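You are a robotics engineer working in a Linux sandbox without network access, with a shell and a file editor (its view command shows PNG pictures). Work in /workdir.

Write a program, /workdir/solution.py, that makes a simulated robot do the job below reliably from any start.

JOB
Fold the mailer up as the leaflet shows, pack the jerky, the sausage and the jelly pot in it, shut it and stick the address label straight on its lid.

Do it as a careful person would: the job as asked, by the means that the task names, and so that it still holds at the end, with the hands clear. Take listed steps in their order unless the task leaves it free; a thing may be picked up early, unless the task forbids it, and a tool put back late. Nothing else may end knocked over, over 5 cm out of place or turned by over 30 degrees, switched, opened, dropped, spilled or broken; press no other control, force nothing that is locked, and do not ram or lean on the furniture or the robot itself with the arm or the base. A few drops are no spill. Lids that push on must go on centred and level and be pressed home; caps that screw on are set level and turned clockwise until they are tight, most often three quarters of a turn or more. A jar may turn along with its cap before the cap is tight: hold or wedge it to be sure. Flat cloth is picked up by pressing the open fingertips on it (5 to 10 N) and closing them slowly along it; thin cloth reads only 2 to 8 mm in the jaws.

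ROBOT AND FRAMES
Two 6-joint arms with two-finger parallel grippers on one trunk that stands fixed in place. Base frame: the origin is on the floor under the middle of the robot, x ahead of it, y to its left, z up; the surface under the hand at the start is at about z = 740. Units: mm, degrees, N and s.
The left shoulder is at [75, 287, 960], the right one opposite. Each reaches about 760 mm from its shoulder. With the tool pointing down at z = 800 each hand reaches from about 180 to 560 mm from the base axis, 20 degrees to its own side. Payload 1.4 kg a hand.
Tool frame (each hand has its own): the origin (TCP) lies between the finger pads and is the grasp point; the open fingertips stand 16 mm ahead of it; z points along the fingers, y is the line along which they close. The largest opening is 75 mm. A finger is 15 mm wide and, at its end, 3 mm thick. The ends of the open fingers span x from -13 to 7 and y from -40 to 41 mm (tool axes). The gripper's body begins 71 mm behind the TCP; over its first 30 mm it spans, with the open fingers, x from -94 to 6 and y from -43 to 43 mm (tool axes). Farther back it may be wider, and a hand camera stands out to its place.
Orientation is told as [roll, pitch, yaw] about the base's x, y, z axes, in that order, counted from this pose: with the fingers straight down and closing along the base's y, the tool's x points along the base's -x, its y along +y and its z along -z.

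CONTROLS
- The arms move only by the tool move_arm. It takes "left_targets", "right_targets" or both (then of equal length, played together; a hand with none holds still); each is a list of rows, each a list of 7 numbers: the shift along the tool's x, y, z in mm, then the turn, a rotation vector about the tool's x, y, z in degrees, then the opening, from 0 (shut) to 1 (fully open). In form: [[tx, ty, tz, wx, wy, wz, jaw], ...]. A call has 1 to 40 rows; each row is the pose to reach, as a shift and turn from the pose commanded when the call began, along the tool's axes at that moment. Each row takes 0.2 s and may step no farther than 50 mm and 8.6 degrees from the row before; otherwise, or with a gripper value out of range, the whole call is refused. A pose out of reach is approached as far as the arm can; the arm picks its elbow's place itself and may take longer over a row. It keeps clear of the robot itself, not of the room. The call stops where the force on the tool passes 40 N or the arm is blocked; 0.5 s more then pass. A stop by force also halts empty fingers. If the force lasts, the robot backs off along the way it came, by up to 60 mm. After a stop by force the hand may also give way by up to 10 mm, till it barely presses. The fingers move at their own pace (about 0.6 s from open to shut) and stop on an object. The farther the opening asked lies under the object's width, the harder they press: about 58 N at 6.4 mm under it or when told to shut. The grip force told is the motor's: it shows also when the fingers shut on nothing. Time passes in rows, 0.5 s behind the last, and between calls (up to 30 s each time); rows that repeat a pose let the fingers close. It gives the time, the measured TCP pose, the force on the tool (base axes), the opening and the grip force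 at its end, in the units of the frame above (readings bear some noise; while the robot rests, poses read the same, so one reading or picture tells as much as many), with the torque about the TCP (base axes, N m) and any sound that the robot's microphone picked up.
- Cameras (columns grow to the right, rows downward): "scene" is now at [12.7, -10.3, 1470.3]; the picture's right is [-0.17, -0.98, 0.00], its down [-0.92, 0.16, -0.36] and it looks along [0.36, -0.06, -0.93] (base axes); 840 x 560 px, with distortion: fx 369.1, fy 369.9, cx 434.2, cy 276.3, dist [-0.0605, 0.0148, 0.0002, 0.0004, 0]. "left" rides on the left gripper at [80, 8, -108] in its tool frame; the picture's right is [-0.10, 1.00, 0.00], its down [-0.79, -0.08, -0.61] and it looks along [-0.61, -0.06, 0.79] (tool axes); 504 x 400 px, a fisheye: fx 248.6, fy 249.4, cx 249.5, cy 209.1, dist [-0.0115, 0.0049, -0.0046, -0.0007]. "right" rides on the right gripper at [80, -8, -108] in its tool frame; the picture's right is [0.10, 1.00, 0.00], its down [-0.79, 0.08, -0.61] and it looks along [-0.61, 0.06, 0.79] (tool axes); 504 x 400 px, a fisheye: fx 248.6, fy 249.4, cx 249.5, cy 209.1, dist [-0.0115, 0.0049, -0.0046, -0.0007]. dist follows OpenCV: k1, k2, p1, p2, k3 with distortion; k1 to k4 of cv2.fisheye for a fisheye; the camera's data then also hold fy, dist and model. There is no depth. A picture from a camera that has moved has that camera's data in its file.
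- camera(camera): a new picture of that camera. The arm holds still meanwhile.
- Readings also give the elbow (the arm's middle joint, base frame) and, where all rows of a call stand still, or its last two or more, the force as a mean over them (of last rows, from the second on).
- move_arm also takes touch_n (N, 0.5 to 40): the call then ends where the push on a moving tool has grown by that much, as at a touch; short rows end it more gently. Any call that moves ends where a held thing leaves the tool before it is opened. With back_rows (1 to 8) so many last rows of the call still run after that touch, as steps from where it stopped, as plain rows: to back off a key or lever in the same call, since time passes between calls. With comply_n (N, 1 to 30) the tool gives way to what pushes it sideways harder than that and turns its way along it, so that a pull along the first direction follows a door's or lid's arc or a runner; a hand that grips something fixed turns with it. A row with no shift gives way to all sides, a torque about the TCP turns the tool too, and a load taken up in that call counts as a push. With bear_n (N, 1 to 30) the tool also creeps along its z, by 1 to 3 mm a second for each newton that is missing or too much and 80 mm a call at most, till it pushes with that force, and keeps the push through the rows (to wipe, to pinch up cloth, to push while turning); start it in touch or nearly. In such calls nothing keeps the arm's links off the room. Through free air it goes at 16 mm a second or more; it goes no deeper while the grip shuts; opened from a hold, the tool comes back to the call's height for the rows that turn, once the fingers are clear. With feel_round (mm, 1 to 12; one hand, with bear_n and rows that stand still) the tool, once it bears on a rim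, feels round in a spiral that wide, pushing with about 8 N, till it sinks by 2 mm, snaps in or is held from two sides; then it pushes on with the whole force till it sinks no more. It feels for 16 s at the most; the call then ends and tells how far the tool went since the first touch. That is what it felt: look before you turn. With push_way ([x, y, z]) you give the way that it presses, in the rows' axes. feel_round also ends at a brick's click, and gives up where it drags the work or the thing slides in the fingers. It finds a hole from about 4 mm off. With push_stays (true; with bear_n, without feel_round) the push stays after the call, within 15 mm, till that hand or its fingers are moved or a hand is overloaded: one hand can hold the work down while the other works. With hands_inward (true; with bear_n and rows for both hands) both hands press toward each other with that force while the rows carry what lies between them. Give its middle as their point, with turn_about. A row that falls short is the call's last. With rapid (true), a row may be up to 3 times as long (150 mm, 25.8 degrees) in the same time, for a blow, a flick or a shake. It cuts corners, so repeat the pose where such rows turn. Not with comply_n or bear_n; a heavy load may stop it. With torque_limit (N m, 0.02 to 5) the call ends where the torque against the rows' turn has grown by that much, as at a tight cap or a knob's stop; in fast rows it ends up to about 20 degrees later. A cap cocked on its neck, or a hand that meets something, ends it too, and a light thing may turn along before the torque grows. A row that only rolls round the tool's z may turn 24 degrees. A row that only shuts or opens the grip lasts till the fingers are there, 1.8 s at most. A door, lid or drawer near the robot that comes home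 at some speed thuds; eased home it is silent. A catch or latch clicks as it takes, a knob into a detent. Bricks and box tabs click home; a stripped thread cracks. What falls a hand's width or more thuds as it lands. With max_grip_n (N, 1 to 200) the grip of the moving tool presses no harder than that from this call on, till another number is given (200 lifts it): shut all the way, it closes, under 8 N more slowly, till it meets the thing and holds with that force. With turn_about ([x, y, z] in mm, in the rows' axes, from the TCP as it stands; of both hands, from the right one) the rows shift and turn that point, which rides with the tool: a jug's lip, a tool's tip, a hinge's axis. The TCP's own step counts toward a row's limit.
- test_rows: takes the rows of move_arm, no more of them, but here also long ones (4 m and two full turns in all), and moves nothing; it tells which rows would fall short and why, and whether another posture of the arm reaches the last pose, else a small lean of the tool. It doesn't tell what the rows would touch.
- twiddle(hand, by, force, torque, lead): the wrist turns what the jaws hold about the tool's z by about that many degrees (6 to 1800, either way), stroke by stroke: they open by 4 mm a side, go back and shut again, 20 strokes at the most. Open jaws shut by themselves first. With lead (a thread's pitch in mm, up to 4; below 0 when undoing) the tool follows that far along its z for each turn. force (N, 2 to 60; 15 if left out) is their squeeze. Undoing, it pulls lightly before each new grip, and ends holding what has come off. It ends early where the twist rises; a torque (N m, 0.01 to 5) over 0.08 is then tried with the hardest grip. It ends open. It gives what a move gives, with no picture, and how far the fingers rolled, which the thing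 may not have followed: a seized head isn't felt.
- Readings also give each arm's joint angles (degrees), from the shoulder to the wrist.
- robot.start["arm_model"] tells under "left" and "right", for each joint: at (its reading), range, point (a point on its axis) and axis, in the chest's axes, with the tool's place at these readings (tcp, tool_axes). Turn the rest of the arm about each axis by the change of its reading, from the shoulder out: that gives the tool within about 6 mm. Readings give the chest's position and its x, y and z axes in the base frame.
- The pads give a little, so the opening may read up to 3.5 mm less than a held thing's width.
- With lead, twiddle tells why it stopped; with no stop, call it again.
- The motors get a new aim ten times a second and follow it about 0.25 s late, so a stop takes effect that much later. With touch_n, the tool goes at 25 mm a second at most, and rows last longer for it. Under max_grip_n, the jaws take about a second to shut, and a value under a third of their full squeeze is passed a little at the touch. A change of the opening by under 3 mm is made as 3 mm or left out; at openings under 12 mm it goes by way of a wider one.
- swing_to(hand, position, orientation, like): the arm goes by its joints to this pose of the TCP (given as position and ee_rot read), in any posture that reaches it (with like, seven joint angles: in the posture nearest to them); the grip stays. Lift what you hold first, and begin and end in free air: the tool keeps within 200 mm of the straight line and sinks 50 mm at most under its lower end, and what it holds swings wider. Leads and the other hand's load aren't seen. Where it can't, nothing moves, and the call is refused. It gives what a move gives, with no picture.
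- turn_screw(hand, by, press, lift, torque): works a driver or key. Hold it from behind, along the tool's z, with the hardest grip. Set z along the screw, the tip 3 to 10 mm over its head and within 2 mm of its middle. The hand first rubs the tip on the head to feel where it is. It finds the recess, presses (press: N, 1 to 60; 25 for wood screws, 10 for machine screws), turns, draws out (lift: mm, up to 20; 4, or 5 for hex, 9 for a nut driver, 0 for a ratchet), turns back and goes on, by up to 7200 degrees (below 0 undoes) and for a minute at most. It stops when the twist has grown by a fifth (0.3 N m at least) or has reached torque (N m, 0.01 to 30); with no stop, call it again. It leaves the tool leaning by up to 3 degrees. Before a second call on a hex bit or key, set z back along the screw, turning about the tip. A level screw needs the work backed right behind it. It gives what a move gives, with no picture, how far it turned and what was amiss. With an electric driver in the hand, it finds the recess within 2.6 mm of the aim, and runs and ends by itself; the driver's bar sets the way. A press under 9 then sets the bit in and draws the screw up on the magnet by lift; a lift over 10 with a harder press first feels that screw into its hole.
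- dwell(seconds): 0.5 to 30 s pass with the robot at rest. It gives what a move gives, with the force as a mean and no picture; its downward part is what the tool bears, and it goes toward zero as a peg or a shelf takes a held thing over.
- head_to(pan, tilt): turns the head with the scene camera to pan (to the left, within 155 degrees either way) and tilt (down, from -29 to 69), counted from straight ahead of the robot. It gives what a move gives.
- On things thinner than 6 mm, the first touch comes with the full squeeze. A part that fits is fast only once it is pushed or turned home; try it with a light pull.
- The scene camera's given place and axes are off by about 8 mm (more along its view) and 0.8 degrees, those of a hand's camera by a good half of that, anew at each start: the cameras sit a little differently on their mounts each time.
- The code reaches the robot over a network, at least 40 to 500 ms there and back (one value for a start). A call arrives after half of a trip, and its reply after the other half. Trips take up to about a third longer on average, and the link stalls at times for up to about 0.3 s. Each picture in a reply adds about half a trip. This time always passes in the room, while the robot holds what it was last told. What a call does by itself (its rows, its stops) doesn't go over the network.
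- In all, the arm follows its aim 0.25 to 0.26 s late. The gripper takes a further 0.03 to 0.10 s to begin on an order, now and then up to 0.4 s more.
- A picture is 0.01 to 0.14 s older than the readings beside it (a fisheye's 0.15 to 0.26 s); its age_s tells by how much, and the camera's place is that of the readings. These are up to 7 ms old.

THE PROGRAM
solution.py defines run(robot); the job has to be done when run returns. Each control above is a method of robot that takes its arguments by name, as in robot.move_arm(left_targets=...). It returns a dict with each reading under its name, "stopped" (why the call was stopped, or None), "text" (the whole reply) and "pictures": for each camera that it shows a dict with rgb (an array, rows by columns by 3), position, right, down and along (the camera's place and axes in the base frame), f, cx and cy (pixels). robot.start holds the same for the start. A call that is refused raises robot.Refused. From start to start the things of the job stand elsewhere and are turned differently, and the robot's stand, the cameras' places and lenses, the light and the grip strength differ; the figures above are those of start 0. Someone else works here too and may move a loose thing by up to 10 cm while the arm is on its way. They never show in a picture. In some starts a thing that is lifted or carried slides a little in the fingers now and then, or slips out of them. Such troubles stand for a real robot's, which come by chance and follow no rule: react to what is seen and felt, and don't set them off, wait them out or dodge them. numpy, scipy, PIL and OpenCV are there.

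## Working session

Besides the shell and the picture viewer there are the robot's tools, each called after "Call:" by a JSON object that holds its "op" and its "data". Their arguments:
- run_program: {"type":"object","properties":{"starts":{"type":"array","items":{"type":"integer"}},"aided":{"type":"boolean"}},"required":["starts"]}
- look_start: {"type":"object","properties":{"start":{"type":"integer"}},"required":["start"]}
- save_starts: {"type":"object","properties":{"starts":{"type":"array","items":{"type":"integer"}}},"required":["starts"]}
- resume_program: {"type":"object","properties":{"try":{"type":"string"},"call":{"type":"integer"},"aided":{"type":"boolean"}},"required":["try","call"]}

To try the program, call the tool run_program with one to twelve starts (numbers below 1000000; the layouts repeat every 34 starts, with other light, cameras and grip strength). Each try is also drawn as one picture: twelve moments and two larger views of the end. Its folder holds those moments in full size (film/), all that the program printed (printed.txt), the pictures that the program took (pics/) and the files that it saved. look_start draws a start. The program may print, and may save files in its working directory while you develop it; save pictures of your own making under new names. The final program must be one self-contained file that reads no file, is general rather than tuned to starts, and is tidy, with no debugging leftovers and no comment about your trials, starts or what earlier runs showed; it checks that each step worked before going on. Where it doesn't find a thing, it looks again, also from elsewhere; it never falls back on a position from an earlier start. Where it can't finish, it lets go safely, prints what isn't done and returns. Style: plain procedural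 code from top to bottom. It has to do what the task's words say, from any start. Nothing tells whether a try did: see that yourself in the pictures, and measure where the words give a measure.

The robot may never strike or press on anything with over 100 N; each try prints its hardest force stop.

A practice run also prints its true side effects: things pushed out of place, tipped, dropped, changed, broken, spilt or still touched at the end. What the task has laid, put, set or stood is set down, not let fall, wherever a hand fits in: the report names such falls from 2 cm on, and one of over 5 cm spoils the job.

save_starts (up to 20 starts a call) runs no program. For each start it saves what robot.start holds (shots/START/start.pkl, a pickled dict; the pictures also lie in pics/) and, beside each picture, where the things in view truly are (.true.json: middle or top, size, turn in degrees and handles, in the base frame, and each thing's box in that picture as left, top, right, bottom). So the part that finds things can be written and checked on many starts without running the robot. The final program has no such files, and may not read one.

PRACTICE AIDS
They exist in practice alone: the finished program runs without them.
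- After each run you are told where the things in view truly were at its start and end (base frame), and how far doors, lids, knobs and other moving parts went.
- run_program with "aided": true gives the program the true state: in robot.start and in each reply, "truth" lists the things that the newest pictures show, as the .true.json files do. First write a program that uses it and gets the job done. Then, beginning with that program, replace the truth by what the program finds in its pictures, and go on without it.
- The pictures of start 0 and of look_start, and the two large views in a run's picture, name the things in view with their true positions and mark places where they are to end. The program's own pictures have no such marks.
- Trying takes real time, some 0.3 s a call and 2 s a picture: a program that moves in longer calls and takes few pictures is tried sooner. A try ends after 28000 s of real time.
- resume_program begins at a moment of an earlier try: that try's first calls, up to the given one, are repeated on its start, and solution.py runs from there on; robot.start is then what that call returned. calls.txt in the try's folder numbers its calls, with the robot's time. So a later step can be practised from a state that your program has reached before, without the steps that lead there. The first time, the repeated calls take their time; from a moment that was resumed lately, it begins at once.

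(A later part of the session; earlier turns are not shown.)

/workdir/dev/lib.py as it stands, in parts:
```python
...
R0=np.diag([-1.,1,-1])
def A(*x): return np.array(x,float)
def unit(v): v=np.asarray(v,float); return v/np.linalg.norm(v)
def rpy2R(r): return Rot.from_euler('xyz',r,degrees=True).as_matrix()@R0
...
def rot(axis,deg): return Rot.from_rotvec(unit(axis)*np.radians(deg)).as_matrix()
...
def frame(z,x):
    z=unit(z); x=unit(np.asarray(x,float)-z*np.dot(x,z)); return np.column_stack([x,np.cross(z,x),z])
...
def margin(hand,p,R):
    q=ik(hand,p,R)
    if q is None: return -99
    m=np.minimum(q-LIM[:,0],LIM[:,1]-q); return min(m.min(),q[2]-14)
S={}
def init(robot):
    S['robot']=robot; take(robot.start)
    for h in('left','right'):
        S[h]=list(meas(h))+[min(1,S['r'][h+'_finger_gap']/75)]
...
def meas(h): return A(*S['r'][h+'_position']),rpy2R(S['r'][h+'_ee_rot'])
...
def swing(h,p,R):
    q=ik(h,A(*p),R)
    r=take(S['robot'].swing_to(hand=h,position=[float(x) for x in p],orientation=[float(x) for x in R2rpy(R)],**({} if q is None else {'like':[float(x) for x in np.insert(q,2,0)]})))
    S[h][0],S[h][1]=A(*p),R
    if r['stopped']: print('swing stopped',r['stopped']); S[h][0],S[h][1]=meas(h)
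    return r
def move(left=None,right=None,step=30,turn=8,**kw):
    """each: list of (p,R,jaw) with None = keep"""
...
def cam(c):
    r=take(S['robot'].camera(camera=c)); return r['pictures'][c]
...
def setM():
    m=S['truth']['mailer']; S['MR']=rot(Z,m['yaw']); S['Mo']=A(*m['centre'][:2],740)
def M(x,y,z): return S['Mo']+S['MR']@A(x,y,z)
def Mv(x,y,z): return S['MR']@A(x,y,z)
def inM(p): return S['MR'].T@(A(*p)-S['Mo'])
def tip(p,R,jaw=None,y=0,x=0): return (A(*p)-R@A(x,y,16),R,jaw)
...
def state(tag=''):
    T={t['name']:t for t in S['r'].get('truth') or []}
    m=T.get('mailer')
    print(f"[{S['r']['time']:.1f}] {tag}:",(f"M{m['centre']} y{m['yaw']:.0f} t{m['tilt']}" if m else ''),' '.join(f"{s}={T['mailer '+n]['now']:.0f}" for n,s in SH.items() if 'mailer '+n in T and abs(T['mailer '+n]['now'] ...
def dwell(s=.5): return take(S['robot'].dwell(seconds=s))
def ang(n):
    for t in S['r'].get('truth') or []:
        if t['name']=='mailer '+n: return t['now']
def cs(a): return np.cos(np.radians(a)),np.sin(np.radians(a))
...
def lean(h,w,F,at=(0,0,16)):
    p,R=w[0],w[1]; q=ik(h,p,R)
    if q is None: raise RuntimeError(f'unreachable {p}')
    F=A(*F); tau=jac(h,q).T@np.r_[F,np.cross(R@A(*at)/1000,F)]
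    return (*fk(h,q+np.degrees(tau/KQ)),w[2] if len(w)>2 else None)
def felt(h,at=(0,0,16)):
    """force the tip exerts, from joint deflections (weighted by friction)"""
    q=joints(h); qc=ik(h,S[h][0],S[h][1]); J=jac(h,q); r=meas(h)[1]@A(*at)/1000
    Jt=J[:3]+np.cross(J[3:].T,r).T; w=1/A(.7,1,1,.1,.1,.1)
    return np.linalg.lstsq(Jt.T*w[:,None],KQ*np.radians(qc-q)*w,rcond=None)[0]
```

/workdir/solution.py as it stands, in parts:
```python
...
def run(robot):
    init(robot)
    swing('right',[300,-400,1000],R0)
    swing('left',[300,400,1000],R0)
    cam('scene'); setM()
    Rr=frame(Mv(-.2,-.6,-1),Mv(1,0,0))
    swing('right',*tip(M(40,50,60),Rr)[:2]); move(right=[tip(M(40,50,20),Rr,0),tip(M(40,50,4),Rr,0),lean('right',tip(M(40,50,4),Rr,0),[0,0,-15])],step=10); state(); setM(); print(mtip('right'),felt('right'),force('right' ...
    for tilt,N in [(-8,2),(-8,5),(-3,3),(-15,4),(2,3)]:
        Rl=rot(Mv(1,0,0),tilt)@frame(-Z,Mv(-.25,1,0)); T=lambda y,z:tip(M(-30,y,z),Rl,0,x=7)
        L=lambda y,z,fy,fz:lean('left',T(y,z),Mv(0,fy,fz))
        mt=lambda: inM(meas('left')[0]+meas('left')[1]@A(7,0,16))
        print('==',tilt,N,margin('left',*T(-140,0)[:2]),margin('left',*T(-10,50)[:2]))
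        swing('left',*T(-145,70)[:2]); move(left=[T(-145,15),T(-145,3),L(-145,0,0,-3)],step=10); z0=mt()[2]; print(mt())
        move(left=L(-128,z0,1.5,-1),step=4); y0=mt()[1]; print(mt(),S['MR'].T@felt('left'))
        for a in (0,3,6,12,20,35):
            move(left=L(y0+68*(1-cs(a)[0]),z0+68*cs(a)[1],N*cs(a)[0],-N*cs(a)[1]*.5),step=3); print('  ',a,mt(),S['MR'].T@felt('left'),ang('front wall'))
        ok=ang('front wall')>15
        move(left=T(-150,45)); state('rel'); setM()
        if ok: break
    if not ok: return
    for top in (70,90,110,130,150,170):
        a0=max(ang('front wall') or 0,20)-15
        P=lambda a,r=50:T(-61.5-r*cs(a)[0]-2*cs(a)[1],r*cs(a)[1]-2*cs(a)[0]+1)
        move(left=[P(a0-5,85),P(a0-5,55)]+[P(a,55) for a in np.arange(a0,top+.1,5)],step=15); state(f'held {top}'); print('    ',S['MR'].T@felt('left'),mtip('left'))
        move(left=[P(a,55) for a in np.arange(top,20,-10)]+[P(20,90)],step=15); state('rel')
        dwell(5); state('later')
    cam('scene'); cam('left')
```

Call:
{"op": "run_program", "data": {"starts": [4], "aided": true}}

```text
start 4: the program crashed; ended at 7 s after 6 calls; force stops 0; side effects: parcel box is still touched; picture: runs/014_start4/film.png
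truly, at the start (base frame, mm): mailer middle [367.0, 103.0, 741.0], turned -165.0 degrees; jerky middle [301.0, 339.0, 750.0], turned 35.0 degrees; mailer inside top [368.0, 99.0, 743.0], turned -165.0 degrees; sausage middle [457.0, 437.0, 758.0], turned 39.0 degrees; jelly pot middle [333.0, 439.0, 759.0], turned 72.0 degrees; address label middle [386.0, -324.0, 815.0], turned -109.0 degrees; label feeder middle [425.0, -337.0, 777.0], turned -109.0 degrees; mailer front wall middle [343.0, 195.0, 741.0], turned to 0.0 degrees (shut 90.0, open 0.0); mailer left front ear middle [465.0, 226.0, 741.0], turned to -0.0 degrees (shut 90.0, open 0.0); mailer right front ear middle [223.0, 163.0, 741.0], turned to -0.0 degrees (shut 90.0, open 0.0); mailer tuck flap middle [438.0, -169.0, 741.0], turned to -0.0 degrees (shut 90.0, open 0.0); mailer right lid wing middle [304.0, -111.0, 741.0], turned to 0.0 degrees (shut 90.0, open 0.0); mailer left outer wall middle [499.0, 137.0, 741.0], turned to 0.0 degrees (shut 90.0, open 0.0); mailer right outer wall middle [236.0, 69.0, 741.0], turned to -0.0 degrees (shut 90.0, open 0.0); mailer left wall top middle [535.0, 146.0, 741.0], turned to 0.0 degrees (shut 90.0, open 0.0); mailer right wall top middle [200.0, 59.0, 741.0], turned to -0.0 degrees (shut 90.0, open 0.0)
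truly, at the end (base frame, mm): mailer middle [367.0, 103.0, 741.0], turned -165.0 degrees; jerky middle [301.0, 339.0, 750.0], turned 35.0 degrees; mailer inside top [368.0, 99.0, 743.0], turned -165.0 degrees; sausage middle [457.0, 437.0, 758.0], turned 39.0 degrees; jelly pot middle [333.0, 439.0, 759.0], turned 72.0 degrees; address label middle [386.0, -324.0, 815.0], turned -109.0 degrees; mailer back wall middle [392.0, 10.0, 741.0], turned to 0.0 degrees (shut 90.0, open 0.0); mailer right back ear middle [270.0, -20.0, 741.0], turned to 0.0 degrees (shut 90.0, open 0.0); mailer right outer wall middle [236.0, 69.0, 742.0], turned to 0.0 degrees (shut 90.0, open 0.0); mailer right wall top middle [200.0, 59.0, 742.0], turned to -0.0 degrees (shut 90.0, open 0.0); mailer lid middle [415.0, -82.0, 742.0], turned to 0.0 degrees (shut 90.0, open 0.0); mailer right lid wing middle [304.0, -111.0, 742.0], turned to 0.0 degrees (shut 90.0, open 0.0); mailer front wall middle [343.0, 195.0, 742.0], turned to -0.0 degrees (shut 90.0, open 0.0); mailer right front ear middle [223.0, 163.0, 742.0], turned to 0.0 degrees (shut 90.0, open 0.0); mailer right inner wall middle [164.0, 50.0, 742.0], turned to -0.0 degrees (shut 90.0, open 0.0); mailer left back ear middle [512.0, 42.0, 742.0], turned to 0.0 degrees (shut 90.0, open 0.0)
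truly, parts that move: mailer front wall turns from 90 (shut) to 0 (open) degrees: 0 at the start, 0 to 0 on the way, -0 at the end; mailer left front ear turns from 90 (shut) to 0 (open) degrees: -0 at the start, -0 to -0 on the way, -0 at the end; mailer right front ear turns from 90 (shut) to 0 (open) degrees: -0 at the start, -0 to -0 on the way, 0 at the end; mailer tuck flap turns from 90 (shut) to 0 (open) degrees: -0 at the start, -0 to -0 on the way, -0 at the end; mailer right lid wing turns from 90 (shut) to 0 (open) degrees: 0 at the start, 0 to 0 on the way, 0 at the end; mailer left outer wall turns from 90 (shut) to 0 (open) degrees: 0 at the start, 0 to 0 on the way, 0 at the end; mailer right outer wall turns from 90 (shut) to 0 (open) degrees: -0 at the start, -0 to -0 on the way, 0 at the end; mailer left wall top turns from 90 (shut) to 0 (open) degrees: 0 at the start, 0 to 0 on the way, 0 at the end
[7.0] : M[367.0, 103.0, 741.0] y-165 t0 
[42.5 53.8 -0.1] [ -0.2   0.3 -14. ] [-3.1 -1.9 15.7]
== -8 2 -8.191518897114335 -28.212512987037854
Traceback (most recent call last):
  File "solution.py", line 15, in run
    swing('left',*T(-145,70)[:2]); move(left=[T(-145,15),T(-145,3),L(-145,0,0,-3)],step=10); z0=mt()[2]; print(mt())
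    ~~~~~^^^^^^^^^^^^^^^^^^^^^^^^
  File "/workdir/dev/lib.py", line 56, in swing
    r=take(S['robot'].swing_to(hand=h,position=[float(x) for x in p],orientation=[float(x) for x in R2rpy(R)],**({} if q is None else {'like':[float(x) for x in np.insert(q,2,0)]})))
           ~~~~~~~~~~~~~~~~~~~^^^^^^^^^^^^^^^^^^^^^^^^^^^^^^^^^^^^^^^^^^^^^^^^^^^^^^^^^^^^^^^^^^^^^^^^^^^^^^^^^^^^^^^^^^^^^^^^^^^^^^^^^^^^^^^^^^^^^^^^^^^^^^^^^^^^^^^^^^^^^^^^^^^^^^^
Refused: it found no way there; nothing moved
```

```bash
cd /workdir; sed -i 's/Mv(-.25,1,0)/Mv(.5,1,0)/' solution.py
```

```text
(no output)
```

Call:
{"op": "run_program", "data": {"starts": [4], "aided": true}}

```text
start 4: the program ran to its end; ended at 79 s after 55 calls; force stops 0; side effects: parcel box is still touched; picture: runs/015_start4/film.png
truly, at the start (base frame, mm): mailer middle [367.0, 103.0, 741.0], turned -165.0 degrees; jerky middle [301.0, 339.0, 750.0], turned 35.0 degrees; mailer inside top [368.0, 99.0, 743.0], turned -165.0 degrees; sausage middle [457.0, 437.0, 758.0], turned 39.0 degrees; jelly pot middle [333.0, 439.0, 759.0], turned 72.0 degrees; address label middle [386.0, -324.0, 815.0], turned -109.0 degrees; label feeder middle [425.0, -337.0, 777.0], turned -109.0 degrees; mailer front wall middle [343.0, 195.0, 741.0], turned to 0.0 degrees (shut 90.0, open 0.0); mailer left front ear middle [465.0, 226.0, 741.0], turned to -0.0 degrees (shut 90.0, open 0.0); mailer right front ear middle [223.0, 163.0, 741.0], turned to -0.0 degrees (shut 90.0, open 0.0); mailer tuck flap middle [438.0, -169.0, 741.0], turned to -0.0 degrees (shut 90.0, open 0.0); mailer right lid wing middle [304.0, -111.0, 741.0], turned to 0.0 degrees (shut 90.0, open 0.0); mailer left outer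 wall middle [499.0, 137.0, 741.0], turned to 0.0 degrees (shut 90.0, open 0.0); mailer right outer wall middle [236.0, 69.0, 741.0], turned to -0.0 degrees (shut 90.0, open 0.0); mailer left wall top middle [535.0, 146.0, 741.0], turned to 0.0 degrees (shut 90.0, open 0.0); mailer right wall top middle [200.0, 59.0, 741.0], turned to -0.0 degrees (shut 90.0, open 0.0)
truly, at the end (base frame, mm): mailer middle [368.0, 102.0, 741.0], turned -166.0 degrees; jerky middle [301.0, 339.0, 750.0], turned 35.0 degrees; mailer inside top [369.0, 98.0, 743.0], turned -166.0 degrees; sausage middle [457.0, 437.0, 758.0], turned 39.0 degrees; jelly pot middle [333.0, 439.0, 759.0], turned 72.0 degrees; address label middle [386.0, -324.0, 815.0], turned -109.0 degrees; mailer back wall middle [391.0, 8.0, 741.0], turned to 0.0 degrees (shut 90.0, open 0.0); mailer right back ear middle [270.0, -20.0, 742.0], turned to 0.0 degrees (shut 90.0, open 0.0); mailer front wall middle [346.0, 195.0, 742.0], turned to 0.8 degrees (shut 90.0, open 0.0); mailer right outer wall middle [237.0, 69.0, 742.0], turned to 0.0 degrees (shut 90.0, open 0.0); mailer left front ear middle [467.0, 224.0, 742.0], turned to -0.0 degrees (shut 90.0, open 0.0); mailer right wall top middle [200.0, 60.0, 742.0], turned to -0.0 degrees (shut 90.0, open 0.0); mailer lid middle [414.0, -83.0, 741.0], turned to -0.0 degrees (shut 90.0, open 0.0); mailer right lid wing middle [302.0, -111.0, 742.0], turned to 0.0 degrees (shut 90.0, open 0.0); mailer right front ear middle [224.0, 164.0, 742.0], turned to -0.0 degrees (shut 90.0, open 0.0); mailer right inner wall middle [164.0, 51.0, 741.0], turned to -0.0 degrees (shut 90.0, open 0.0)
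truly, parts that move: mailer front wall turns from 90 (shut) to 0 (open) degrees: 0 at the start, 0 to 2.5 on the way, 0.8 at the end; mailer left front ear turns from 90 (shut) to 0 (open) degrees: -0 at the start, -0 to -0 on the way, -0 at the end; mailer right front ear turns from 90 (shut) to 0 (open) degrees: -0 at the start, -0 to -0 on the way, -0 at the end; mailer tuck flap turns from 90 (shut) to 0 (open) degrees: -0 at the start, -0 to -0 on the way, -0 at the end; mailer right lid wing turns from 90 (shut) to 0 (open) degrees: 0 at the start, 0 to 0 on the way, 0 at the end; mailer left outer wall turns from 90 (shut) to 0 (open) degrees: 0 at the start, 0 to 0 on the way, 0 at the end; mailer right outer wall turns from 90 (shut) to 0 (open) degrees: -0 at the start, -0 to -0 on the way, 0 at the end; mailer left wall top turns from 90 (shut) to 0 (open) degrees: 0 at the start, 0 to 0 on the way, 0 at the end
[7.0] : M[367.0, 103.0, 741.0] y-165 t0 
[42.5 54.1 -0.2] [ -0.2   0.4 -13.8] [-0.1  0.7 16.6]
== -8 2 34.153965666715834 15.48449839592395
[ -27.1 -146.    -2.1]
[ -30.1 -128.2   -2.3] [ 0.1  1.2 -0.8]
   0 [ -30.4 -128.1   -1.6] [ 0.1  1.9 -0.2] 0.2
   3 [ -30.3 -128.2   -1.3] [0.3 1.6 2.1] 0.3
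   6 [ -29.8 -125.7    3. ] [0.  1.1 1.8] 0.7
   12 [ -32.5 -119.3   11. ] [0.1 0.3 1.5] 0.7
   20 [ -32.1 -117.8   19.1] [0.2 0.1 2.4] 0.7
   35 [ -30.8 -109.1   35. ] [-0.1  0.   1.7] 0.7
[21.6] rel: M[367.0, 103.0, 741.0] y-165 t0 F=1
== -8 5 34.153965666715834 15.48449839592395
[ -26.9 -147.3   -2.4]
[ -31.2 -128.5   -1.9] [ 0.1  1.3 -1.4]
   0 [ -32.1 -126.4   -1.8] [ 0.2  4.5 -0.1] 0.3
   3 [ -32.3 -126.5   -1.2] [0.3 4.1 2.2] 0.4
   6 [ -32.5 -126.1    0.9] [0.4 4.  2.9] 2.1
   12 [ -33.1 -109.5   12.2] [-0.2  0.9  1.3] 0.8
   20 [ -37.  -102.6   20.9] [ 0.2 -0.1  2.1] 0.7
   35 [-33.5 -96.7  36.2] [ 0.  -0.5  1.6] 0.7
[36.4] rel: M[368.0, 102.0, 741.0] y-166 t0 F=1
== -3 3 37.932471591464065 18.53698636690173
[ -26.8 -145.6   -3.2]
[ -30.6 -128.8   -2.9] [ 0.1  1.4 -1.4]
   0 [ -30.8 -128.6   -2.7] [ 0.1  2.9 -0.4] 0.2
   3 [ -31.1 -128.3   -1.7] [0.2 2.4 1.5] 0.7
   6 [ -31.1 -128.1    0.8] [0.3 2.2 2.2] 2.5
   12 [ -33.3 -116.4   11.2] [0.1 0.4 1.6] 1.0
   20 [ -32.7 -113.8   19.5] [0.2 0.  1.8] 1.0
   35 [ -31.6 -105.3   35. ] [ 0.  -0.3  1.7] 1.0
[50.5] rel: M[368.0, 102.0, 741.0] y-166 t0 F=1
== -15 4 30.7089473184664 13.046855203283002
[ -28.9 -144.8   -1.6]
[ -28.8 -128.8   -1.2] [-0.1  1.4 -1.4]
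   0 [ -29.7 -127.5   -1.1] [-0.2  3.8 -0.4] 0.9
   3 [ -30.2 -127.7   -0.3] [-0.1  3.7  1.4] 0.9
   6 [ -30.6 -127.4    1.6] [0.1 3.6 2.4] 0.9
   12 [ -33.2 -108.    11.3] [-0.3  0.4  1.9] 0.1
   20 [ -36.2 -106.7   19.3] [0.2 0.1 2.3] 0.1
   35 [ -33.9 -100.5   34.5] [ 0.2 -0.2  2. ] 0.1
[65.1] rel: M[368.0, 102.0, 741.0] y-166 t0 
== 2 3 40.74448668307747 20.575757475037193
[ -25.9 -147.1   -2.8]
[ -30.1 -128.9   -2.2] [-0.   1.6 -1.7]
   0 [ -30.2 -128.6   -2.1] [-0.   3.  -0.5] 0.0
   3 [ -30.2 -128.5   -1.3] [0.2 2.4 1.4] 0.5
   6 [ -30.8 -119.3    4.7] [-0.2  0.6  1.5] 0.8
   12 [ -32.6 -117.2   11.3] [0.1 0.2 1.5] 0.8
   20 [ -32.2 -113.5   20.5] [ 0.2 -0.3  2.2] 0.8
   35 [ -30.5 -107.7   34.9] [ 0.  -0.4  1.6] 0.8
[79.3] rel: M[368.0, 102.0, 741.0] y-166 t0 F=1
```

```bash
cd /workdir; cat > solution.py <<'E'
import sys; sys.path.insert(0,'/workdir/dev')
from lib import *
def run(robot):
    init(robot)
    swing('right',[300,-400,1000],R0)
    swing('left',[300,400,1000],R0)
    cam('scene'); setM()
    Rr=frame(Mv(-.2,-.6,-1),Mv(1,0,0))
    swing('right',*tip(M(40,50,60),Rr)[:2]); move(right=[tip(M(40,50,20),Rr,0),tip(M(40,50,4),Rr,0),lean('right',tip(M(40,50,4),Rr,0),[0,0,-20])],step=10); state(); setM()
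    for t0,N in [(-3,4),(-3,7),(-6,10)]:
        Rt=lambda t:rot(Mv(1,0,0),t)@frame(-Z,Mv(.3,1,0)); T=lambda y,z,t=t0:tip(M(-30,y,z),Rt(t),0,x=7)
        L=lambda y,z,fy,fz,t=t0:lean('left',T(y,z,t),Mv(0,fy,fz))
        mt=lambda: inM(meas('left')[0]+meas('left')[1]@A(7,0,16))
        print('==',t0,N)
        swing('left',*T(-145,70)[:2]); move(left=[T(-145,15),T(-145,3),L(-145,0,0,-3)],step=10); z0=mt()[2]; print(mt())
        move(left=L(-128,z0,1.5,-1),step=4); y0=mt()[1]; print(mt(),S['MR'].T@felt('left'))
        for h in (0,1.5,3,4.5,6,8,10,14,20,30):
            t=min(35,t0+h*4)
            move(left=L(y0+68-np.sqrt(68**2-h*h),z0+h,N,-1+min(h,2),t),step=3,turn=3); print('  ',h,mt(),S['MR'].T@felt('left'),ang('front wall'))
            if mt()[1]>y0+8+h*.5 and ang('front wall')<3: break
        ok=ang('front wall')>15
        if ok: break
        move(left=[T(-130,45),T(-150,45)]); state('rel'); setM()
    cam('left');cam('scene')
E
```

```text
(no output)
```

Call:
{"op": "run_program", "data": {"starts": [4], "aided": true}}

```text
start 4: the program ran to its end; ended at 41 s after 25 calls; force stops 0; side effects: parcel box is still touched; picture: runs/016_start4/film.png
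truly, at the start (base frame, mm): mailer middle [367.0, 103.0, 741.0], turned -165.0 degrees; jerky middle [301.0, 339.0, 750.0], turned 35.0 degrees; mailer inside top [368.0, 99.0, 743.0], turned -165.0 degrees; sausage middle [457.0, 437.0, 758.0], turned 39.0 degrees; jelly pot middle [333.0, 439.0, 759.0], turned 72.0 degrees; address label middle [386.0, -324.0, 815.0], turned -109.0 degrees; label feeder middle [425.0, -337.0, 777.0], turned -109.0 degrees; mailer front wall middle [343.0, 195.0, 741.0], turned to 0.0 degrees (shut 90.0, open 0.0); mailer left front ear middle [465.0, 226.0, 741.0], turned to -0.0 degrees (shut 90.0, open 0.0); mailer right front ear middle [223.0, 163.0, 741.0], turned to -0.0 degrees (shut 90.0, open 0.0); mailer tuck flap middle [438.0, -169.0, 741.0], turned to -0.0 degrees (shut 90.0, open 0.0); mailer right lid wing middle [304.0, -111.0, 741.0], turned to 0.0 degrees (shut 90.0, open 0.0); mailer left outer wall middle [499.0, 137.0, 741.0], turned to 0.0 degrees (shut 90.0, open 0.0); mailer right outer wall middle [236.0, 69.0, 741.0], turned to -0.0 degrees (shut 90.0, open 0.0); mailer left wall top middle [535.0, 146.0, 741.0], turned to 0.0 degrees (shut 90.0, open 0.0); mailer right wall top middle [200.0, 59.0, 741.0], turned to -0.0 degrees (shut 90.0, open 0.0)
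truly, at the end (base frame, mm): mailer middle [378.0, 89.0, 742.0], turned -174.0 degrees; jerky middle [277.0, 284.0, 750.0], turned 37.0 degrees; mailer inside top [379.0, 85.0, 743.0], turned -174.0 degrees; sausage middle [457.0, 437.0, 758.0], turned 39.0 degrees; jelly pot middle [333.0, 439.0, 759.0], turned 72.0 degrees; mailer back wall middle [389.0, -6.0, 742.0], turned to 0.0 degrees (shut 90.0, open 0.0); mailer right back ear middle [265.0, -19.0, 742.0], turned to 0.0 degrees (shut 90.0, open 0.0); mailer front wall middle [368.0, 184.0, 742.0], turned to -0.0 degrees (shut 90.0, open 0.0); mailer right outer wall middle [244.0, 74.0, 742.0], turned to 0.0 degrees (shut 90.0, open 0.0); mailer right wall top middle [206.0, 70.0, 742.0], turned to -0.0 degrees (shut 90.0, open 0.0); mailer lid middle [400.0, -100.0, 742.0], turned to -0.0 degrees (shut 90.0, open 0.0); mailer left front ear middle [492.0, 197.0, 742.0], turned to 0.0 degrees (shut 90.0, open 0.0); mailer right lid wing middle [285.0, -113.0, 742.0], turned to 0.0 degrees (shut 90.0, open 0.0); mailer right front ear middle [243.0, 169.0, 742.0], turned to 0.0 degrees (shut 90.0, open 0.0); mailer right inner wall middle [169.0, 66.0, 742.0], turned to -0.0 degrees (shut 90.0, open 0.0); mailer left back ear middle [513.0, 9.0, 742.0], turned to 0.0 degrees (shut 90.0, open 0.0)
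truly, parts that move: mailer front wall turns from 90 (shut) to 0 (open) degrees: 0 at the start, 0 to 1.2 on the way, -0 at the end; mailer left front ear turns from 90 (shut) to 0 (open) degrees: -0 at the start, -0 to -0 on the way, 0 at the end; mailer right front ear turns from 90 (shut) to 0 (open) degrees: -0 at the start, -0 to -0 on the way, 0 at the end; mailer tuck flap turns from 90 (shut) to 0 (open) degrees: -0 at the start, -0 to -0 on the way, -0 at the end; mailer right lid wing turns from 90 (shut) to 0 (open) degrees: 0 at the start, 0 to 0 on the way, 0 at the end; mailer left outer wall turns from 90 (shut) to 0 (open) degrees: 0 at the start, 0 to 0.1 on the way, 0.1 at the end; mailer right outer wall turns from 90 (shut) to 0 (open) degrees: -0 at the start, -0 to -0 on the way, 0 at the end; mailer left wall top turns from 90 (shut) to 0 (open) degrees: 0 at the start, 0 to 0 on the way, 0 at the end
[7.7] : M[367.0, 103.0, 741.0] y-165 t0 
== -3 4
[ -26.8 -146.7   -2.3]
[ -29.9 -128.    -2.5] [ 0.1  1.3 -0.8]
   0 [ -30.3 -127.4   -2.4] [-0.   3.7 -0.6] -0.0
   1.5 [ -30.1 -127.3   -1.5] [0.1 3.7 1.4] 1.2
   3 [ -33.4 -114.1    7.9] [-0.1  0.9 -0.1] 0.9
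[19.7] rel: M[368.0, 102.0, 741.0] y-166 t0 F=1
== -3 7
[ -26.8 -148.    -2.3]
[ -29.9 -128.8   -2.3] [ 0.   1.4 -1.2]
   0 [ -33.9 -123.4   -1.1] [ 0.2  5.9 -0.6] -0.0
   1.5 [-37.4 -96.8  10.4] [0.  0.  1.6] -0.0
[30.1] rel: M[372.0, 97.0, 742.0] y-169 t0 
== -6 10
[ -26.5 -147.5   -2.6]
[ -27.2 -128.8   -2.5] [-0.3  1.4 -1.4]
   0 [-39.3 -86.8   7.3] [0.1 1.8 0.2] -0.0
[40.6] rel: M[378.0, 89.0, 742.0] y-174 t0
```

```bash
cd /workdir
cat > solution.py <<'E'
import sys; sys.path.insert(0,'/workdir/dev')
from lib import *
def run(robot):
    init(robot)
    swing('right',[300,-400,1000],R0)
    swing('left',[300,400,1000],R0)
    cam('scene'); setM()
    Rr=frame(Mv(-.2,-.6,-1),Mv(1,0,0))
    swing('right',*tip(M(-20,50,60),Rr)[:2]); move(right=[tip(M(-20,50,20),Rr,0),tip(M(-20,50,4),Rr,0),lean('right',tip(M(-20,50,4),Rr,0),[0,0,-20])],step=10); state(); setM()
    for t0,N,mode in [(10,3,'pad'),(25,3,'pad'),(45,3,'pad'),(62,3,'pad'),(0,3,'out'),(10,3,'out'),(20,3,'out')]:
        R=rot(Mv(1,0,0),t0)@frame(-Z,Mv(1,0,0)); j=.7 if mode=='pad' else 0
        at=A(0,j*37.5,16); assert R[:,1]@Mv(0,-1,0)>0
        T=lambda y,z:tip(M(-30,y,z),R,j,y=at[1])
        L=lambda y,z,fy,fz:lean('left',T(y,z),Mv(0,fy,fz),at)
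        mt=lambda: inM(meas('left')[0]+meas('left')[1]@at)
        print('==',t0,N,mode,margin('left',*T(-145,0)[:2]))
        try: swing('left',*T(-145,70)[:2])
        except robot.Refused: continue
        move(left=[T(-145,15),T(-145,3),L(-145,0,0,-3)],step=10); z0=mt()[2]; a=mt()
        move(left=L(-128,z0,1.5,-1),step=4); y0=mt()[1]; print(a,mt(),S['MR'].T@felt('left',at))
        for h in (0,2,4,6,9,14,20,30):
            move(left=L(y0+68-np.sqrt(68**2-h*h),z0+h,N,-1+min(h,1.5)),step=3,turn=3); print('  ',h,mt(),S['MR'].T@felt('left',at),ang('front wall'))
            if mt()[1]>y0+5+h*.5 and ang('front wall')<3: break
        ok=ang('front wall')>15
        move(left=[T(-130,45),T(-150,45)]); state('rel'); setM()
        if ok: break
    cam('left');cam('scene')
E
```

```text
(no output)
```

Call:
{"op": "run_program", "data": {"starts": [4], "aided": true}}

```text
start 4: the program ran to its end; ended at 99 s after 77 calls; force stops 0; side effects: parcel box is still touched; picture: runs/017_start4/film.png
truly, at the start (base frame, mm): mailer middle [367.0, 103.0, 741.0], turned -165.0 degrees; jerky middle [301.0, 339.0, 750.0], turned 35.0 degrees; mailer inside top [368.0, 99.0, 743.0], turned -165.0 degrees; sausage middle [457.0, 437.0, 758.0], turned 39.0 degrees; jelly pot middle [333.0, 439.0, 759.0], turned 72.0 degrees; address label middle [386.0, -324.0, 815.0], turned -109.0 degrees; label feeder middle [425.0, -337.0, 777.0], turned -109.0 degrees; mailer front wall middle [343.0, 195.0, 741.0], turned to 0.0 degrees (shut 90.0, open 0.0); mailer left front ear middle [465.0, 226.0, 741.0], turned to -0.0 degrees (shut 90.0, open 0.0); mailer right front ear middle [223.0, 163.0, 741.0], turned to -0.0 degrees (shut 90.0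, open 0.0); mailer tuck flap middle [438.0, -169.0, 741.0], turned to -0.0 degrees (shut 90.0, open 0.0); mailer right lid wing middle [304.0, -111.0, 741.0], turned to 0.0 degrees (shut 90.0, open 0.0); mailer left outer wall middle [499.0, 137.0, 741.0], turned to 0.0 degrees (shut 90.0, open 0.0); mailer right outer wall middle [236.0, 69.0, 741.0], turned to -0.0 degrees (shut 90.0, open 0.0); mailer left wall top middle [535.0, 146.0, 741.0], turned to 0.0 degrees (shut 90.0, open 0.0); mailer right wall top middle [200.0, 59.0, 741.0], turned to -0.0 degrees (shut 90.0, open 0.0)
truly, at the end (base frame, mm): mailer middle [368.0, 103.0, 741.0], turned -166.0 degrees; jerky middle [301.0, 339.0, 750.0], turned 35.0 degrees; mailer inside top [369.0, 99.0, 743.0], turned -166.0 degrees; sausage middle [457.0, 437.0, 758.0], turned 39.0 degrees; jelly pot middle [333.0, 439.0, 759.0], turned 72.0 degrees; address label middle [386.0, -324.0, 815.0], turned -109.0 degrees; mailer back wall middle [392.0, 9.0, 742.0], turned to 0.0 degrees (shut 90.0, open 0.0); mailer front wall middle [344.0, 195.0, 742.0], turned to 0.2 degrees (shut 90.0, open 0.0); mailer left back ear middle [512.0, 42.0, 742.0], turned to 0.0 degrees (shut 90.0, open 0.0); mailer left front ear middle [465.0, 226.0, 742.0], turned to -0.0 degrees (shut 90.0, open 0.0); mailer lid middle [415.0, -82.0, 742.0], turned to -0.0 degrees (shut 90.0, open 0.0); mailer left outer wall middle [499.0, 137.0, 742.0], turned to 0.0 degrees (shut 90.0, open 0.0); mailer right back ear middle [270.0, -20.0, 742.0], turned to 0.0 degrees (shut 90.0, open 0.0); mailer right outer wall middle [236.0, 69.0, 742.0], turned to 0.0 degrees (shut 90.0, open 0.0); mailer left lid wing middle [527.0, -53.0, 742.0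], turned to -0.0 degrees (shut 90.0, open 0.0); mailer left wall top middle [535.0, 146.0, 742.0], turned to -0.0 degrees (shut 90.0, open 0.0)
truly, parts that move: mailer front wall turns from 90 (shut) to 0 (open) degrees: 0 at the start, 0 to 3.3 on the way, 0.2 at the end; mailer left front ear turns from 90 (shut) to 0 (open) degrees: -0 at the start, -0 to -0 on the way, -0 at the end; mailer right front ear turns from 90 (shut) to 0 (open) degrees: -0 at the start, -0 to -0 on the way, -0 at the end; mailer tuck flap turns from 90 (shut) to 0 (open) degrees: -0 at the start, -0 to -0 on the way, -0 at the end; mailer right lid wing turns from 90 (shut) to 0 (open) degrees: 0 at the start, 0 to 0 on the way, 0 at the end; mailer left outer wall turns from 90 (shut) to 0 (open) degrees: 0 at the start, 0 to 0 on the way, 0 at the end; mailer right outer wall turns from 90 (shut) to 0 (open) degrees: -0 at the start, -0 to -0 on the way, 0 at the end; mailer left wall top turns from 90 (shut) to 0 (open) degrees: 0 at the start, 0 to 0 on the way, -0 at the end
  -2. ] [ 0.   1.5 -1.4]
   0 [ -29.9 -127.6   -2.5] [ 0.   2.8 -1. ] 0.4
   2 [ -30.  -127.6   -2.1] [0.1 2.3 1.6] 0.4
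   4 [ -29.8 -127.3   -0.8] [0.1 2.2 2.1] 1.5
   6 [ -29.8 -127.4    0.9] [0.  2.1 2.7] 2.6
   9 [ -33.  -117.5    9. ] [0.  0.6 0.5] 1.0
[32.5] rel: M[367.0, 103.0, 741.0] y-165 t0 F=1
== 45 3 pad 43.058063551724466
[ -29.7 -149.1   -3.8] [ -30.8 -128.6   -4.6] [ 0.   1.5 -0.6]
   0 [ -30.7 -128.2   -4.7] [-0.   2.7 -0.3] 0.9
   2 [ -30.  -128.2   -3.1] [-0.1  2.3  1.3] 0.9
   4 [ -29.5 -123.8    2.1] [-0.1  1.3  0.6] 0.6
   6 [ -29.5 -123.3    3.5] [-0.1  0.9  0.9] 0.6
   9 [ -29.4 -121.4    7.4] [-0.2  0.4  1.2] 0.6
   14 [ -29.6 -120.4   12.4] [-0.1  0.5  1.1] 0.6
   20 [ -29.4 -118.9   18.6] [-0.1  0.4  1.1] 0.6
   30 [ -30.2 -113.2   28.9] [ 0.  -0.8  2.1] 0.6
[47.9] rel: M[367.0, 103.0, 741.0] y-165 t0 
== 62 3 pad 26.29849418254657
[ -29.4 -147.9   -2.9] [ -30.  -128.2   -4.1] [-0.5  1.5 -0.7]
   0 [ -29.7 -127.4   -4.5] [-0.3  1.7 -0. ] -0.0
   2 [ -28.5 -122.7    2.5] [0.5 0.  0.6] -0.0
   4 [ -28.2 -122.4    3.8] [ 0.6 -0.4  0.8] -0.0
   6 [ -27.8 -122.     5.3] [ 0.5 -0.5  0.9] -0.0
   9 [ -27.8 -122.4    9. ] [0.2 0.1 0.6] -0.0
   14 [ -27.1 -121.8   14.8] [-0.1  0.8  0.1] -0.0
   20 [ -28.4 -119.6   20.4] [-0.1  0.4  0.4] -0.0
   30 [ -29.5 -115.4   31. ] [0.  0.1 0.5] -0.0
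[63.4] rel: M[367.0, 103.0, 741.0] y-165 t0 
== 0 3 out 57.95134941612446
[ -30.2 -145.3   -2.1] [ -30.9 -129.3   -1. ] [ 0.1  1.6 -2.1]
   0 [ -31.2 -128.8   -1. ] [ 0.   3.  -1.8] -0.0
   2 [ -31.2 -128.9   -0.6] [0.  2.9 0.6] 0.0
   4 [ -31.3 -129.    -0.4] [0.  2.8 1.8] 0.2
   6 [ -31.1 -128.9    0.7] [0.  2.7 2.3] 1.0
   9 [ -31.1 -128.7    3.6] [0.  2.7 2.6] 3.3
   14 [ -34.6 -116.    12.3] [0.  0.8 1. ] 0.8
[76.3] rel: M[367.0, 103.0, 741.0] y-165 t0 F=1
== 10 3 out 55.2865095442869
[ -29.  -147.2   -2.2] [ -30.  -129.4   -2.5] [ 0.3  1.5 -1.3]
   0 [ -30.1 -129.1   -2.7] [ 0.   2.8 -0.9] 0.4
   2 [ -30.3 -129.1   -2.2] [0.1 2.5 1.7] 0.5
   4 [ -30.4 -129.1   -0.9] [0.  2.4 2.4] 1.4
   6 [ -30.3 -129.     0.7] [0.  2.3 2.6] 2.8
   9 [ -31.3 -119.7    7.4] [-0.1  0.8  1.4] 1.0
[87.9] rel: M[368.0, 103.0, 741.0] y-166 t0 F=1
== 20 3 out 54.08768778115443
[ -28.4 -147.8   -3.8] [ -29.3 -130.6   -3.7] [ 0.2  2.  -1.9]
   0 [ -29.7 -130.4   -3.4] [ 0.   3.  -0.9] 0.6
   2 [ -29.8 -130.2   -3. ] [0.  2.6 1.6] 0.6
   4 [ -27.8 -125.1    0.6] [-0.3  1.3  1.5] 0.2
   6 [ -30.1 -120.9    5. ] [-0.2  0.5  0.8] 0.2
[98.2] rel: M[368.0, 103.0, 741.0] y-166 t0
```

```bash
cd /workdir
cat >> dev/lib.py <<'E'
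def hold(h,p,R,F=20):
    swing(h,*tip(p+A(0,0,60),R)[:2]); move(**{h:[tip(p+A(0,0,20),R,0),tip(p+A(0,0,4),R,0),lean(h,tip(p+A(0,0,4),R,0),[0,0,-F])]},step=12)
def best(h,cands,pts):
    return max(cands,key=lambda R:min(margin(h,*tip(p,R)[:2]) for p in pts))
E
cat > solution.py <<'E'
import sys; sys.path.insert(0,'/workdir/dev')
from lib import *
def peel(h,e,d,Lr,hs,N=3,t0=3):
    s=np.cross(Z,d); z=-Z*cs(t0)[0]+d*cs(t0)[1]
    R=best(h,[frame(z,s),frame(z,-s)],[e]); T=lambda u,z:tip(e+d*u+Z*z,R,0)
    L=lambda u,z,fu,fz:lean(h,T(u,z),d*fu+Z*fz)
    def mt(): p=meas(h)[0]+meas(h)[1]@A(0,0,16)-e; return A(p@d,p[2])
    swing(h,*T(-18,70)[:2]); move(**{h:[T(-18,15),T(-18,3),L(-18,0,0,-3)]},step=10); z0=mt()[1]
    move(**{h:L(0,z0,1.5,-1)},step=4); u0=mt()[0]; print(mt())
    for k in hs:
        move(**{h:L(u0+Lr-np.sqrt(Lr**2-k*k),z0+k,N,-1+min(k,2))},step=3); f=felt(h); print('  ',k,mt(),A(f@d,f[2]),end=' '); state()
    p=meas(h)[0]; move(**{h:[(p-d*25,R),(p-d*50+Z*10,R)]},step=10); state('rel'); dwell(5); state()
def run(robot):
    init(robot)
    swing('right',[300,-400,1000],R0)
    swing('left',[300,400,1000],R0)
    cam('scene'); setM()
    hold('right',M(-40,0,0),frame(Mv(-.7,0,-1),Mv(0,-1,0)))
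    peel('left',M(-246,0,0),Mv(1,0,0),125,[0,5,10,20,30,45,60,80,100])
    cam('scene'); state()
    peel('left',M(-156,-95,0),Mv(1,0,0),58,[0,3,6,9,12,16,22,30,40])
    cam('left');cam('scene'); state()
E
```

```text
(no output)
```

Call:
{"op": "run_program", "data": {"starts": [17], "aided": true}}

```text
start 17: the program ran to its end; ended at 63 s after 36 calls; force stops 0; side effects: parcel box is still touched; picture: runs/018_start17/film.png
truly, at the start (base frame, mm): mailer middle [416.0, -15.0, 741.0], turned -80.0 degrees; jerky middle [565.0, 290.0, 750.0], turned 145.0 degrees; mailer inside top [420.0, -14.0, 743.0], turned -80.0 degrees; sausage middle [371.0, 314.0, 758.0], turned -15.0 degrees; jelly pot middle [398.0, 399.0, 759.0], turned -57.0 degrees; address label middle [595.0, -261.0, 815.0], turned -126.0 degrees; mailer left inner wall middle [381.0, 193.0, 741.0], turned to 0.0 degrees (shut 90.0, open 0.0); mailer left wall top middle [387.0, 156.0, 741.0], turned to 0.0 degrees (shut 90.0, open 0.0); mailer left outer wall middle [393.0, 119.0, 741.0], turned to 0.0 degrees (shut 90.0, open 0.0); mailer left front ear middle [302.0, 93.0, 741.0], turned to -0.0 degrees (shut 90.0, open 0.0); mailer left back ear middle [488.0, 124.0, 741.0], turned to 0.0 degrees (shut 90.0, open 0.0); mailer front wall middle [322.0, -31.0, 741.0], turned to 0.0 degrees (shut 90.0, open 0.0); mailer right inner wall middle [451.0, -222.0, 741.0], turned to 0.0 degrees (shut 90.0, open 0.0); mailer right front ear middle [343.0, -154.0, 741.0], turned to -0.0 degrees (shut 90.0, open 0.0); mailer left lid wing middle [585.0, 131.0, 741.0], turned to 0.0 degrees (shut 90.0, open 0.0); mailer right wall top middle [445.0, -186.0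, 741.0], turned to 0.0 degrees (shut 90.0, open 0.0)
truly, at the end (base frame, mm): mailer middle [416.0, -15.0, 741.0], turned -80.0 degrees; jerky middle [565.0, 290.0, 750.0], turned 145.0 degrees; mailer inside top [420.0, -14.0, 743.0], turned -80.0 degrees; sausage middle [371.0, 314.0, 758.0], turned -15.0 degrees; jelly pot middle [398.0, 399.0, 759.0], turned -57.0 degrees; address label middle [595.0, -261.0, 815.0], turned -126.0 degrees; mailer left front ear middle [302.0, 93.0, 742.0], turned to 0.0 degrees (shut 90.0, open 0.0); mailer back wall middle [511.0, 1.0, 741.0], turned to 0.0 degrees (shut 90.0, open 0.0); mailer front wall middle [321.0, -31.0, 741.0], turned to 0.0 degrees (shut 90.0, open 0.0); mailer left outer wall middle [393.0, 119.0, 742.0], turned to 0.4 degrees (shut 90.0, open 0.0); mailer left wall top middle [387.0, 156.0, 742.0], turned to -0.4 degrees (shut 90.0, open 0.0); mailer left inner wall middle [381.0, 193.0, 742.0], turned to -0.1 degrees (shut 90.0, open 0.0); mailer left back ear middle [488.0, 124.0, 742.0], turned to 0.0 degrees (shut 90.0, open 0.0); mailer right outer wall middle [439.0, -148.0, 741.0], turned to 0.0 degrees (shut 90.0, open 0.0); mailer right back ear middle [530.0, -122.0, 741.0], turned to 0.0 degrees (shut 90.0, open 0.0); mailer right front ear middle [343.0, -154.0, 742.0], turned to 0.0 degrees (shut 90.0, open 0.0)
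truly, parts that move: mailer left inner wall turns from 90 (shut) to 0 (open) degrees: 0 at the start, -0.1 to 4.5 on the way, -0.1 at the end; mailer left wall top turns from 90 (shut) to 0 (open) degrees: 0 at the start, -0.4 to 4.9 on the way, -0.4 at the end; mailer left outer wall turns from 90 (shut) to 0 (open) degrees: 0 at the start, 0 to 6.6 on the way, 0.4 at the end; mailer left front ear turns from 90 (shut) to 0 (open) degrees: -0 at the start, -0 to 9.6 on the way, 0 at the end; mailer left back ear turns from 90 (shut) to 0 (open) degrees: 0 at the start, 0 to 0 on the way, 0 at the end; mailer front wall turns from 90 (shut) to 0 (open) degrees: 0 at the start, 0 to 0 on the way, 0 at the end; mailer right inner wall turns from 90 (shut) to 0 (open) degrees: 0 at the start, 0 to 0 on the way, 0 at the end; mailer right front ear turns from 90 (shut) to 0 (open) degrees: -0 at the start, -0 to -0 on the way, 0 at the end
[ 0.1 -0.2]
   0 [0.7 0. ] [ 2.9 -1.3] [14.9] : M[416.0, -15.0, 741.0] y-80 t0 
   5 [0.8 2.2] [2.8 2.1] [16.1] : M[416.0, -15.0, 741.0] y-80 t0 Lo=1
   10 [1.2 7.2] [2.7 2.4] [17.4] : M[416.0, -15.0, 741.0] y-80 t0 Lo=2 Lt=1 Li=1
   20 [ 2.3 17.7] [2.6 2.1] [18.8] : M[416.0, -15.0, 741.0] y-80 t0 Lo=4 Lt=3 Li=2
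   30 [ 4.6 27.9] [2.7 1.7] [20.3] : M[416.0, -15.0, 741.0] y-80 t0 Lo=7 Lt=5 Li=4
   45 [15.2 45. ] [1.4 0.8] [22.2] : M[416.0, -15.0, 741.0] y-80 t0 
   60 [28.1 59.2] [0.4 2. ] [24.2] : M[416.0, -15.0, 741.0] y-80 t0 
   80 [42.7 79.5] [0.2 1.9] [26.7] : M[416.0, -15.0, 741.0] y-80 t0 
   100 [ 64.1 102.3] [0.5 0.3] [29.4] : M[416.0, -15.0, 741.0] y-80 t0 
[31.3] rel: M[416.0, -15.0, 741.0] y-80 t0 
[37.0] : M[416.0, -15.0, 741.0] y-80 t0 
[37.0] : M[416.0, -15.0, 741.0] y-80 t0 
[-4.  -0.5]
   0 [-3.7 -0.4] [ 3.3 -1.5] [44.5] : M[416.0, -15.0, 741.0] y-80 t0 
   3 [-3.4  0.1] [2.8 2.3] [45.8] : M[416.0, -15.0, 741.0] y-80 t0 lfe=1
   6 [-3.3  2.9] [2.6 2.9] [46.9] : M[416.0, -15.0, 741.0] y-80 t0 lfe=3
   9 [-3.   5.8] [2.6 2.9] [48.0] : M[416.0, -15.0, 741.0] y-80 t0 lfe=6
   12 [-2.3  9. ] [2.6 2.7] [49.1] : M[416.0, -15.0, 741.0] y-80 t0 lfe=10
   16 [ 8.2 16.3] [1.1 1.4] [50.2] : M[416.0, -15.0, 741.0] y-80 t0 
   22 [17.8 22.7] [0.1 2.7] [51.5] : M[416.0, -15.0, 741.0] y-80 t0 
   30 [21.7 31.3] [0.2 1.9] [53.0] : M[416.0, -15.0, 741.0] y-80 t0 
   40 [29.  42.2] [0.2 1.6] [54.8] : M[416.0, -15.0, 741.0] y-80 t0 
[56.6] rel: M[416.0, -15.0, 741.0] y-80 t0 
[62.4] : M[416.0, -15.0, 741.0] y-80 t0 
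[62.4] : M[416.0, -15.0, 741.0] y-80 t0
```

```bash
cd /workdir
cat > solution.py <<'E'
import sys; sys.path.insert(0,'/workdir/dev')
from lib import *
def run(robot):
    init(robot)
    swing('right',[300,-400,1000],R0)
    swing('left',[300,400,1000],R0)
    # side view of the plate
    swing('right',[330,-200,900],rpy2R([30,0,70])); cam('right')
    swing('right',[330,-300,1000],R0)
    for x in (330,):
        swing('left',[x,60,800],R0)
        r=robot.test_rows(left_targets=[[200,0,0,0,0,0,1]]); print(r['text'])
        swing('left',[x,60,860],R0)
        r=robot.test_rows(left_targets=[[200,0,0,0,0,0,1]]); print(r['text'])
        swing('left',[x,200,800],rpy2R([0,0,-120]))
        r=robot.test_rows(left_targets=[[*(S['left'][1].T@A(-200,0,0)),0,0,0,1]]); print(r['text'])
    swing('left',[300,400,1000],R0)
    Rr=rpy2R([0,-50,0]); swing('right',[480,-30,1000],Rr); move(right=(None,None,1))
    eye=A(480,-30,1000)+Rr@A(80,-8,-108)
    p=eye+Rr@unit(A(-.1,.55,.8))*65
    S['tolerant']=1
    for x in (A(0,0,1),A(1,0,0)):
        R=frame([.3,-1,0],x); print(margin('left',*tip(p,R)[:2]))
        swing('left',*tip(p+A(0,120,0),R)[:2]); move(left=tip(p,R,.15)); dwell(); cam('right')
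        move(left=tip(p+A(0,120,0),R))
E
```

```text
(no output)
```

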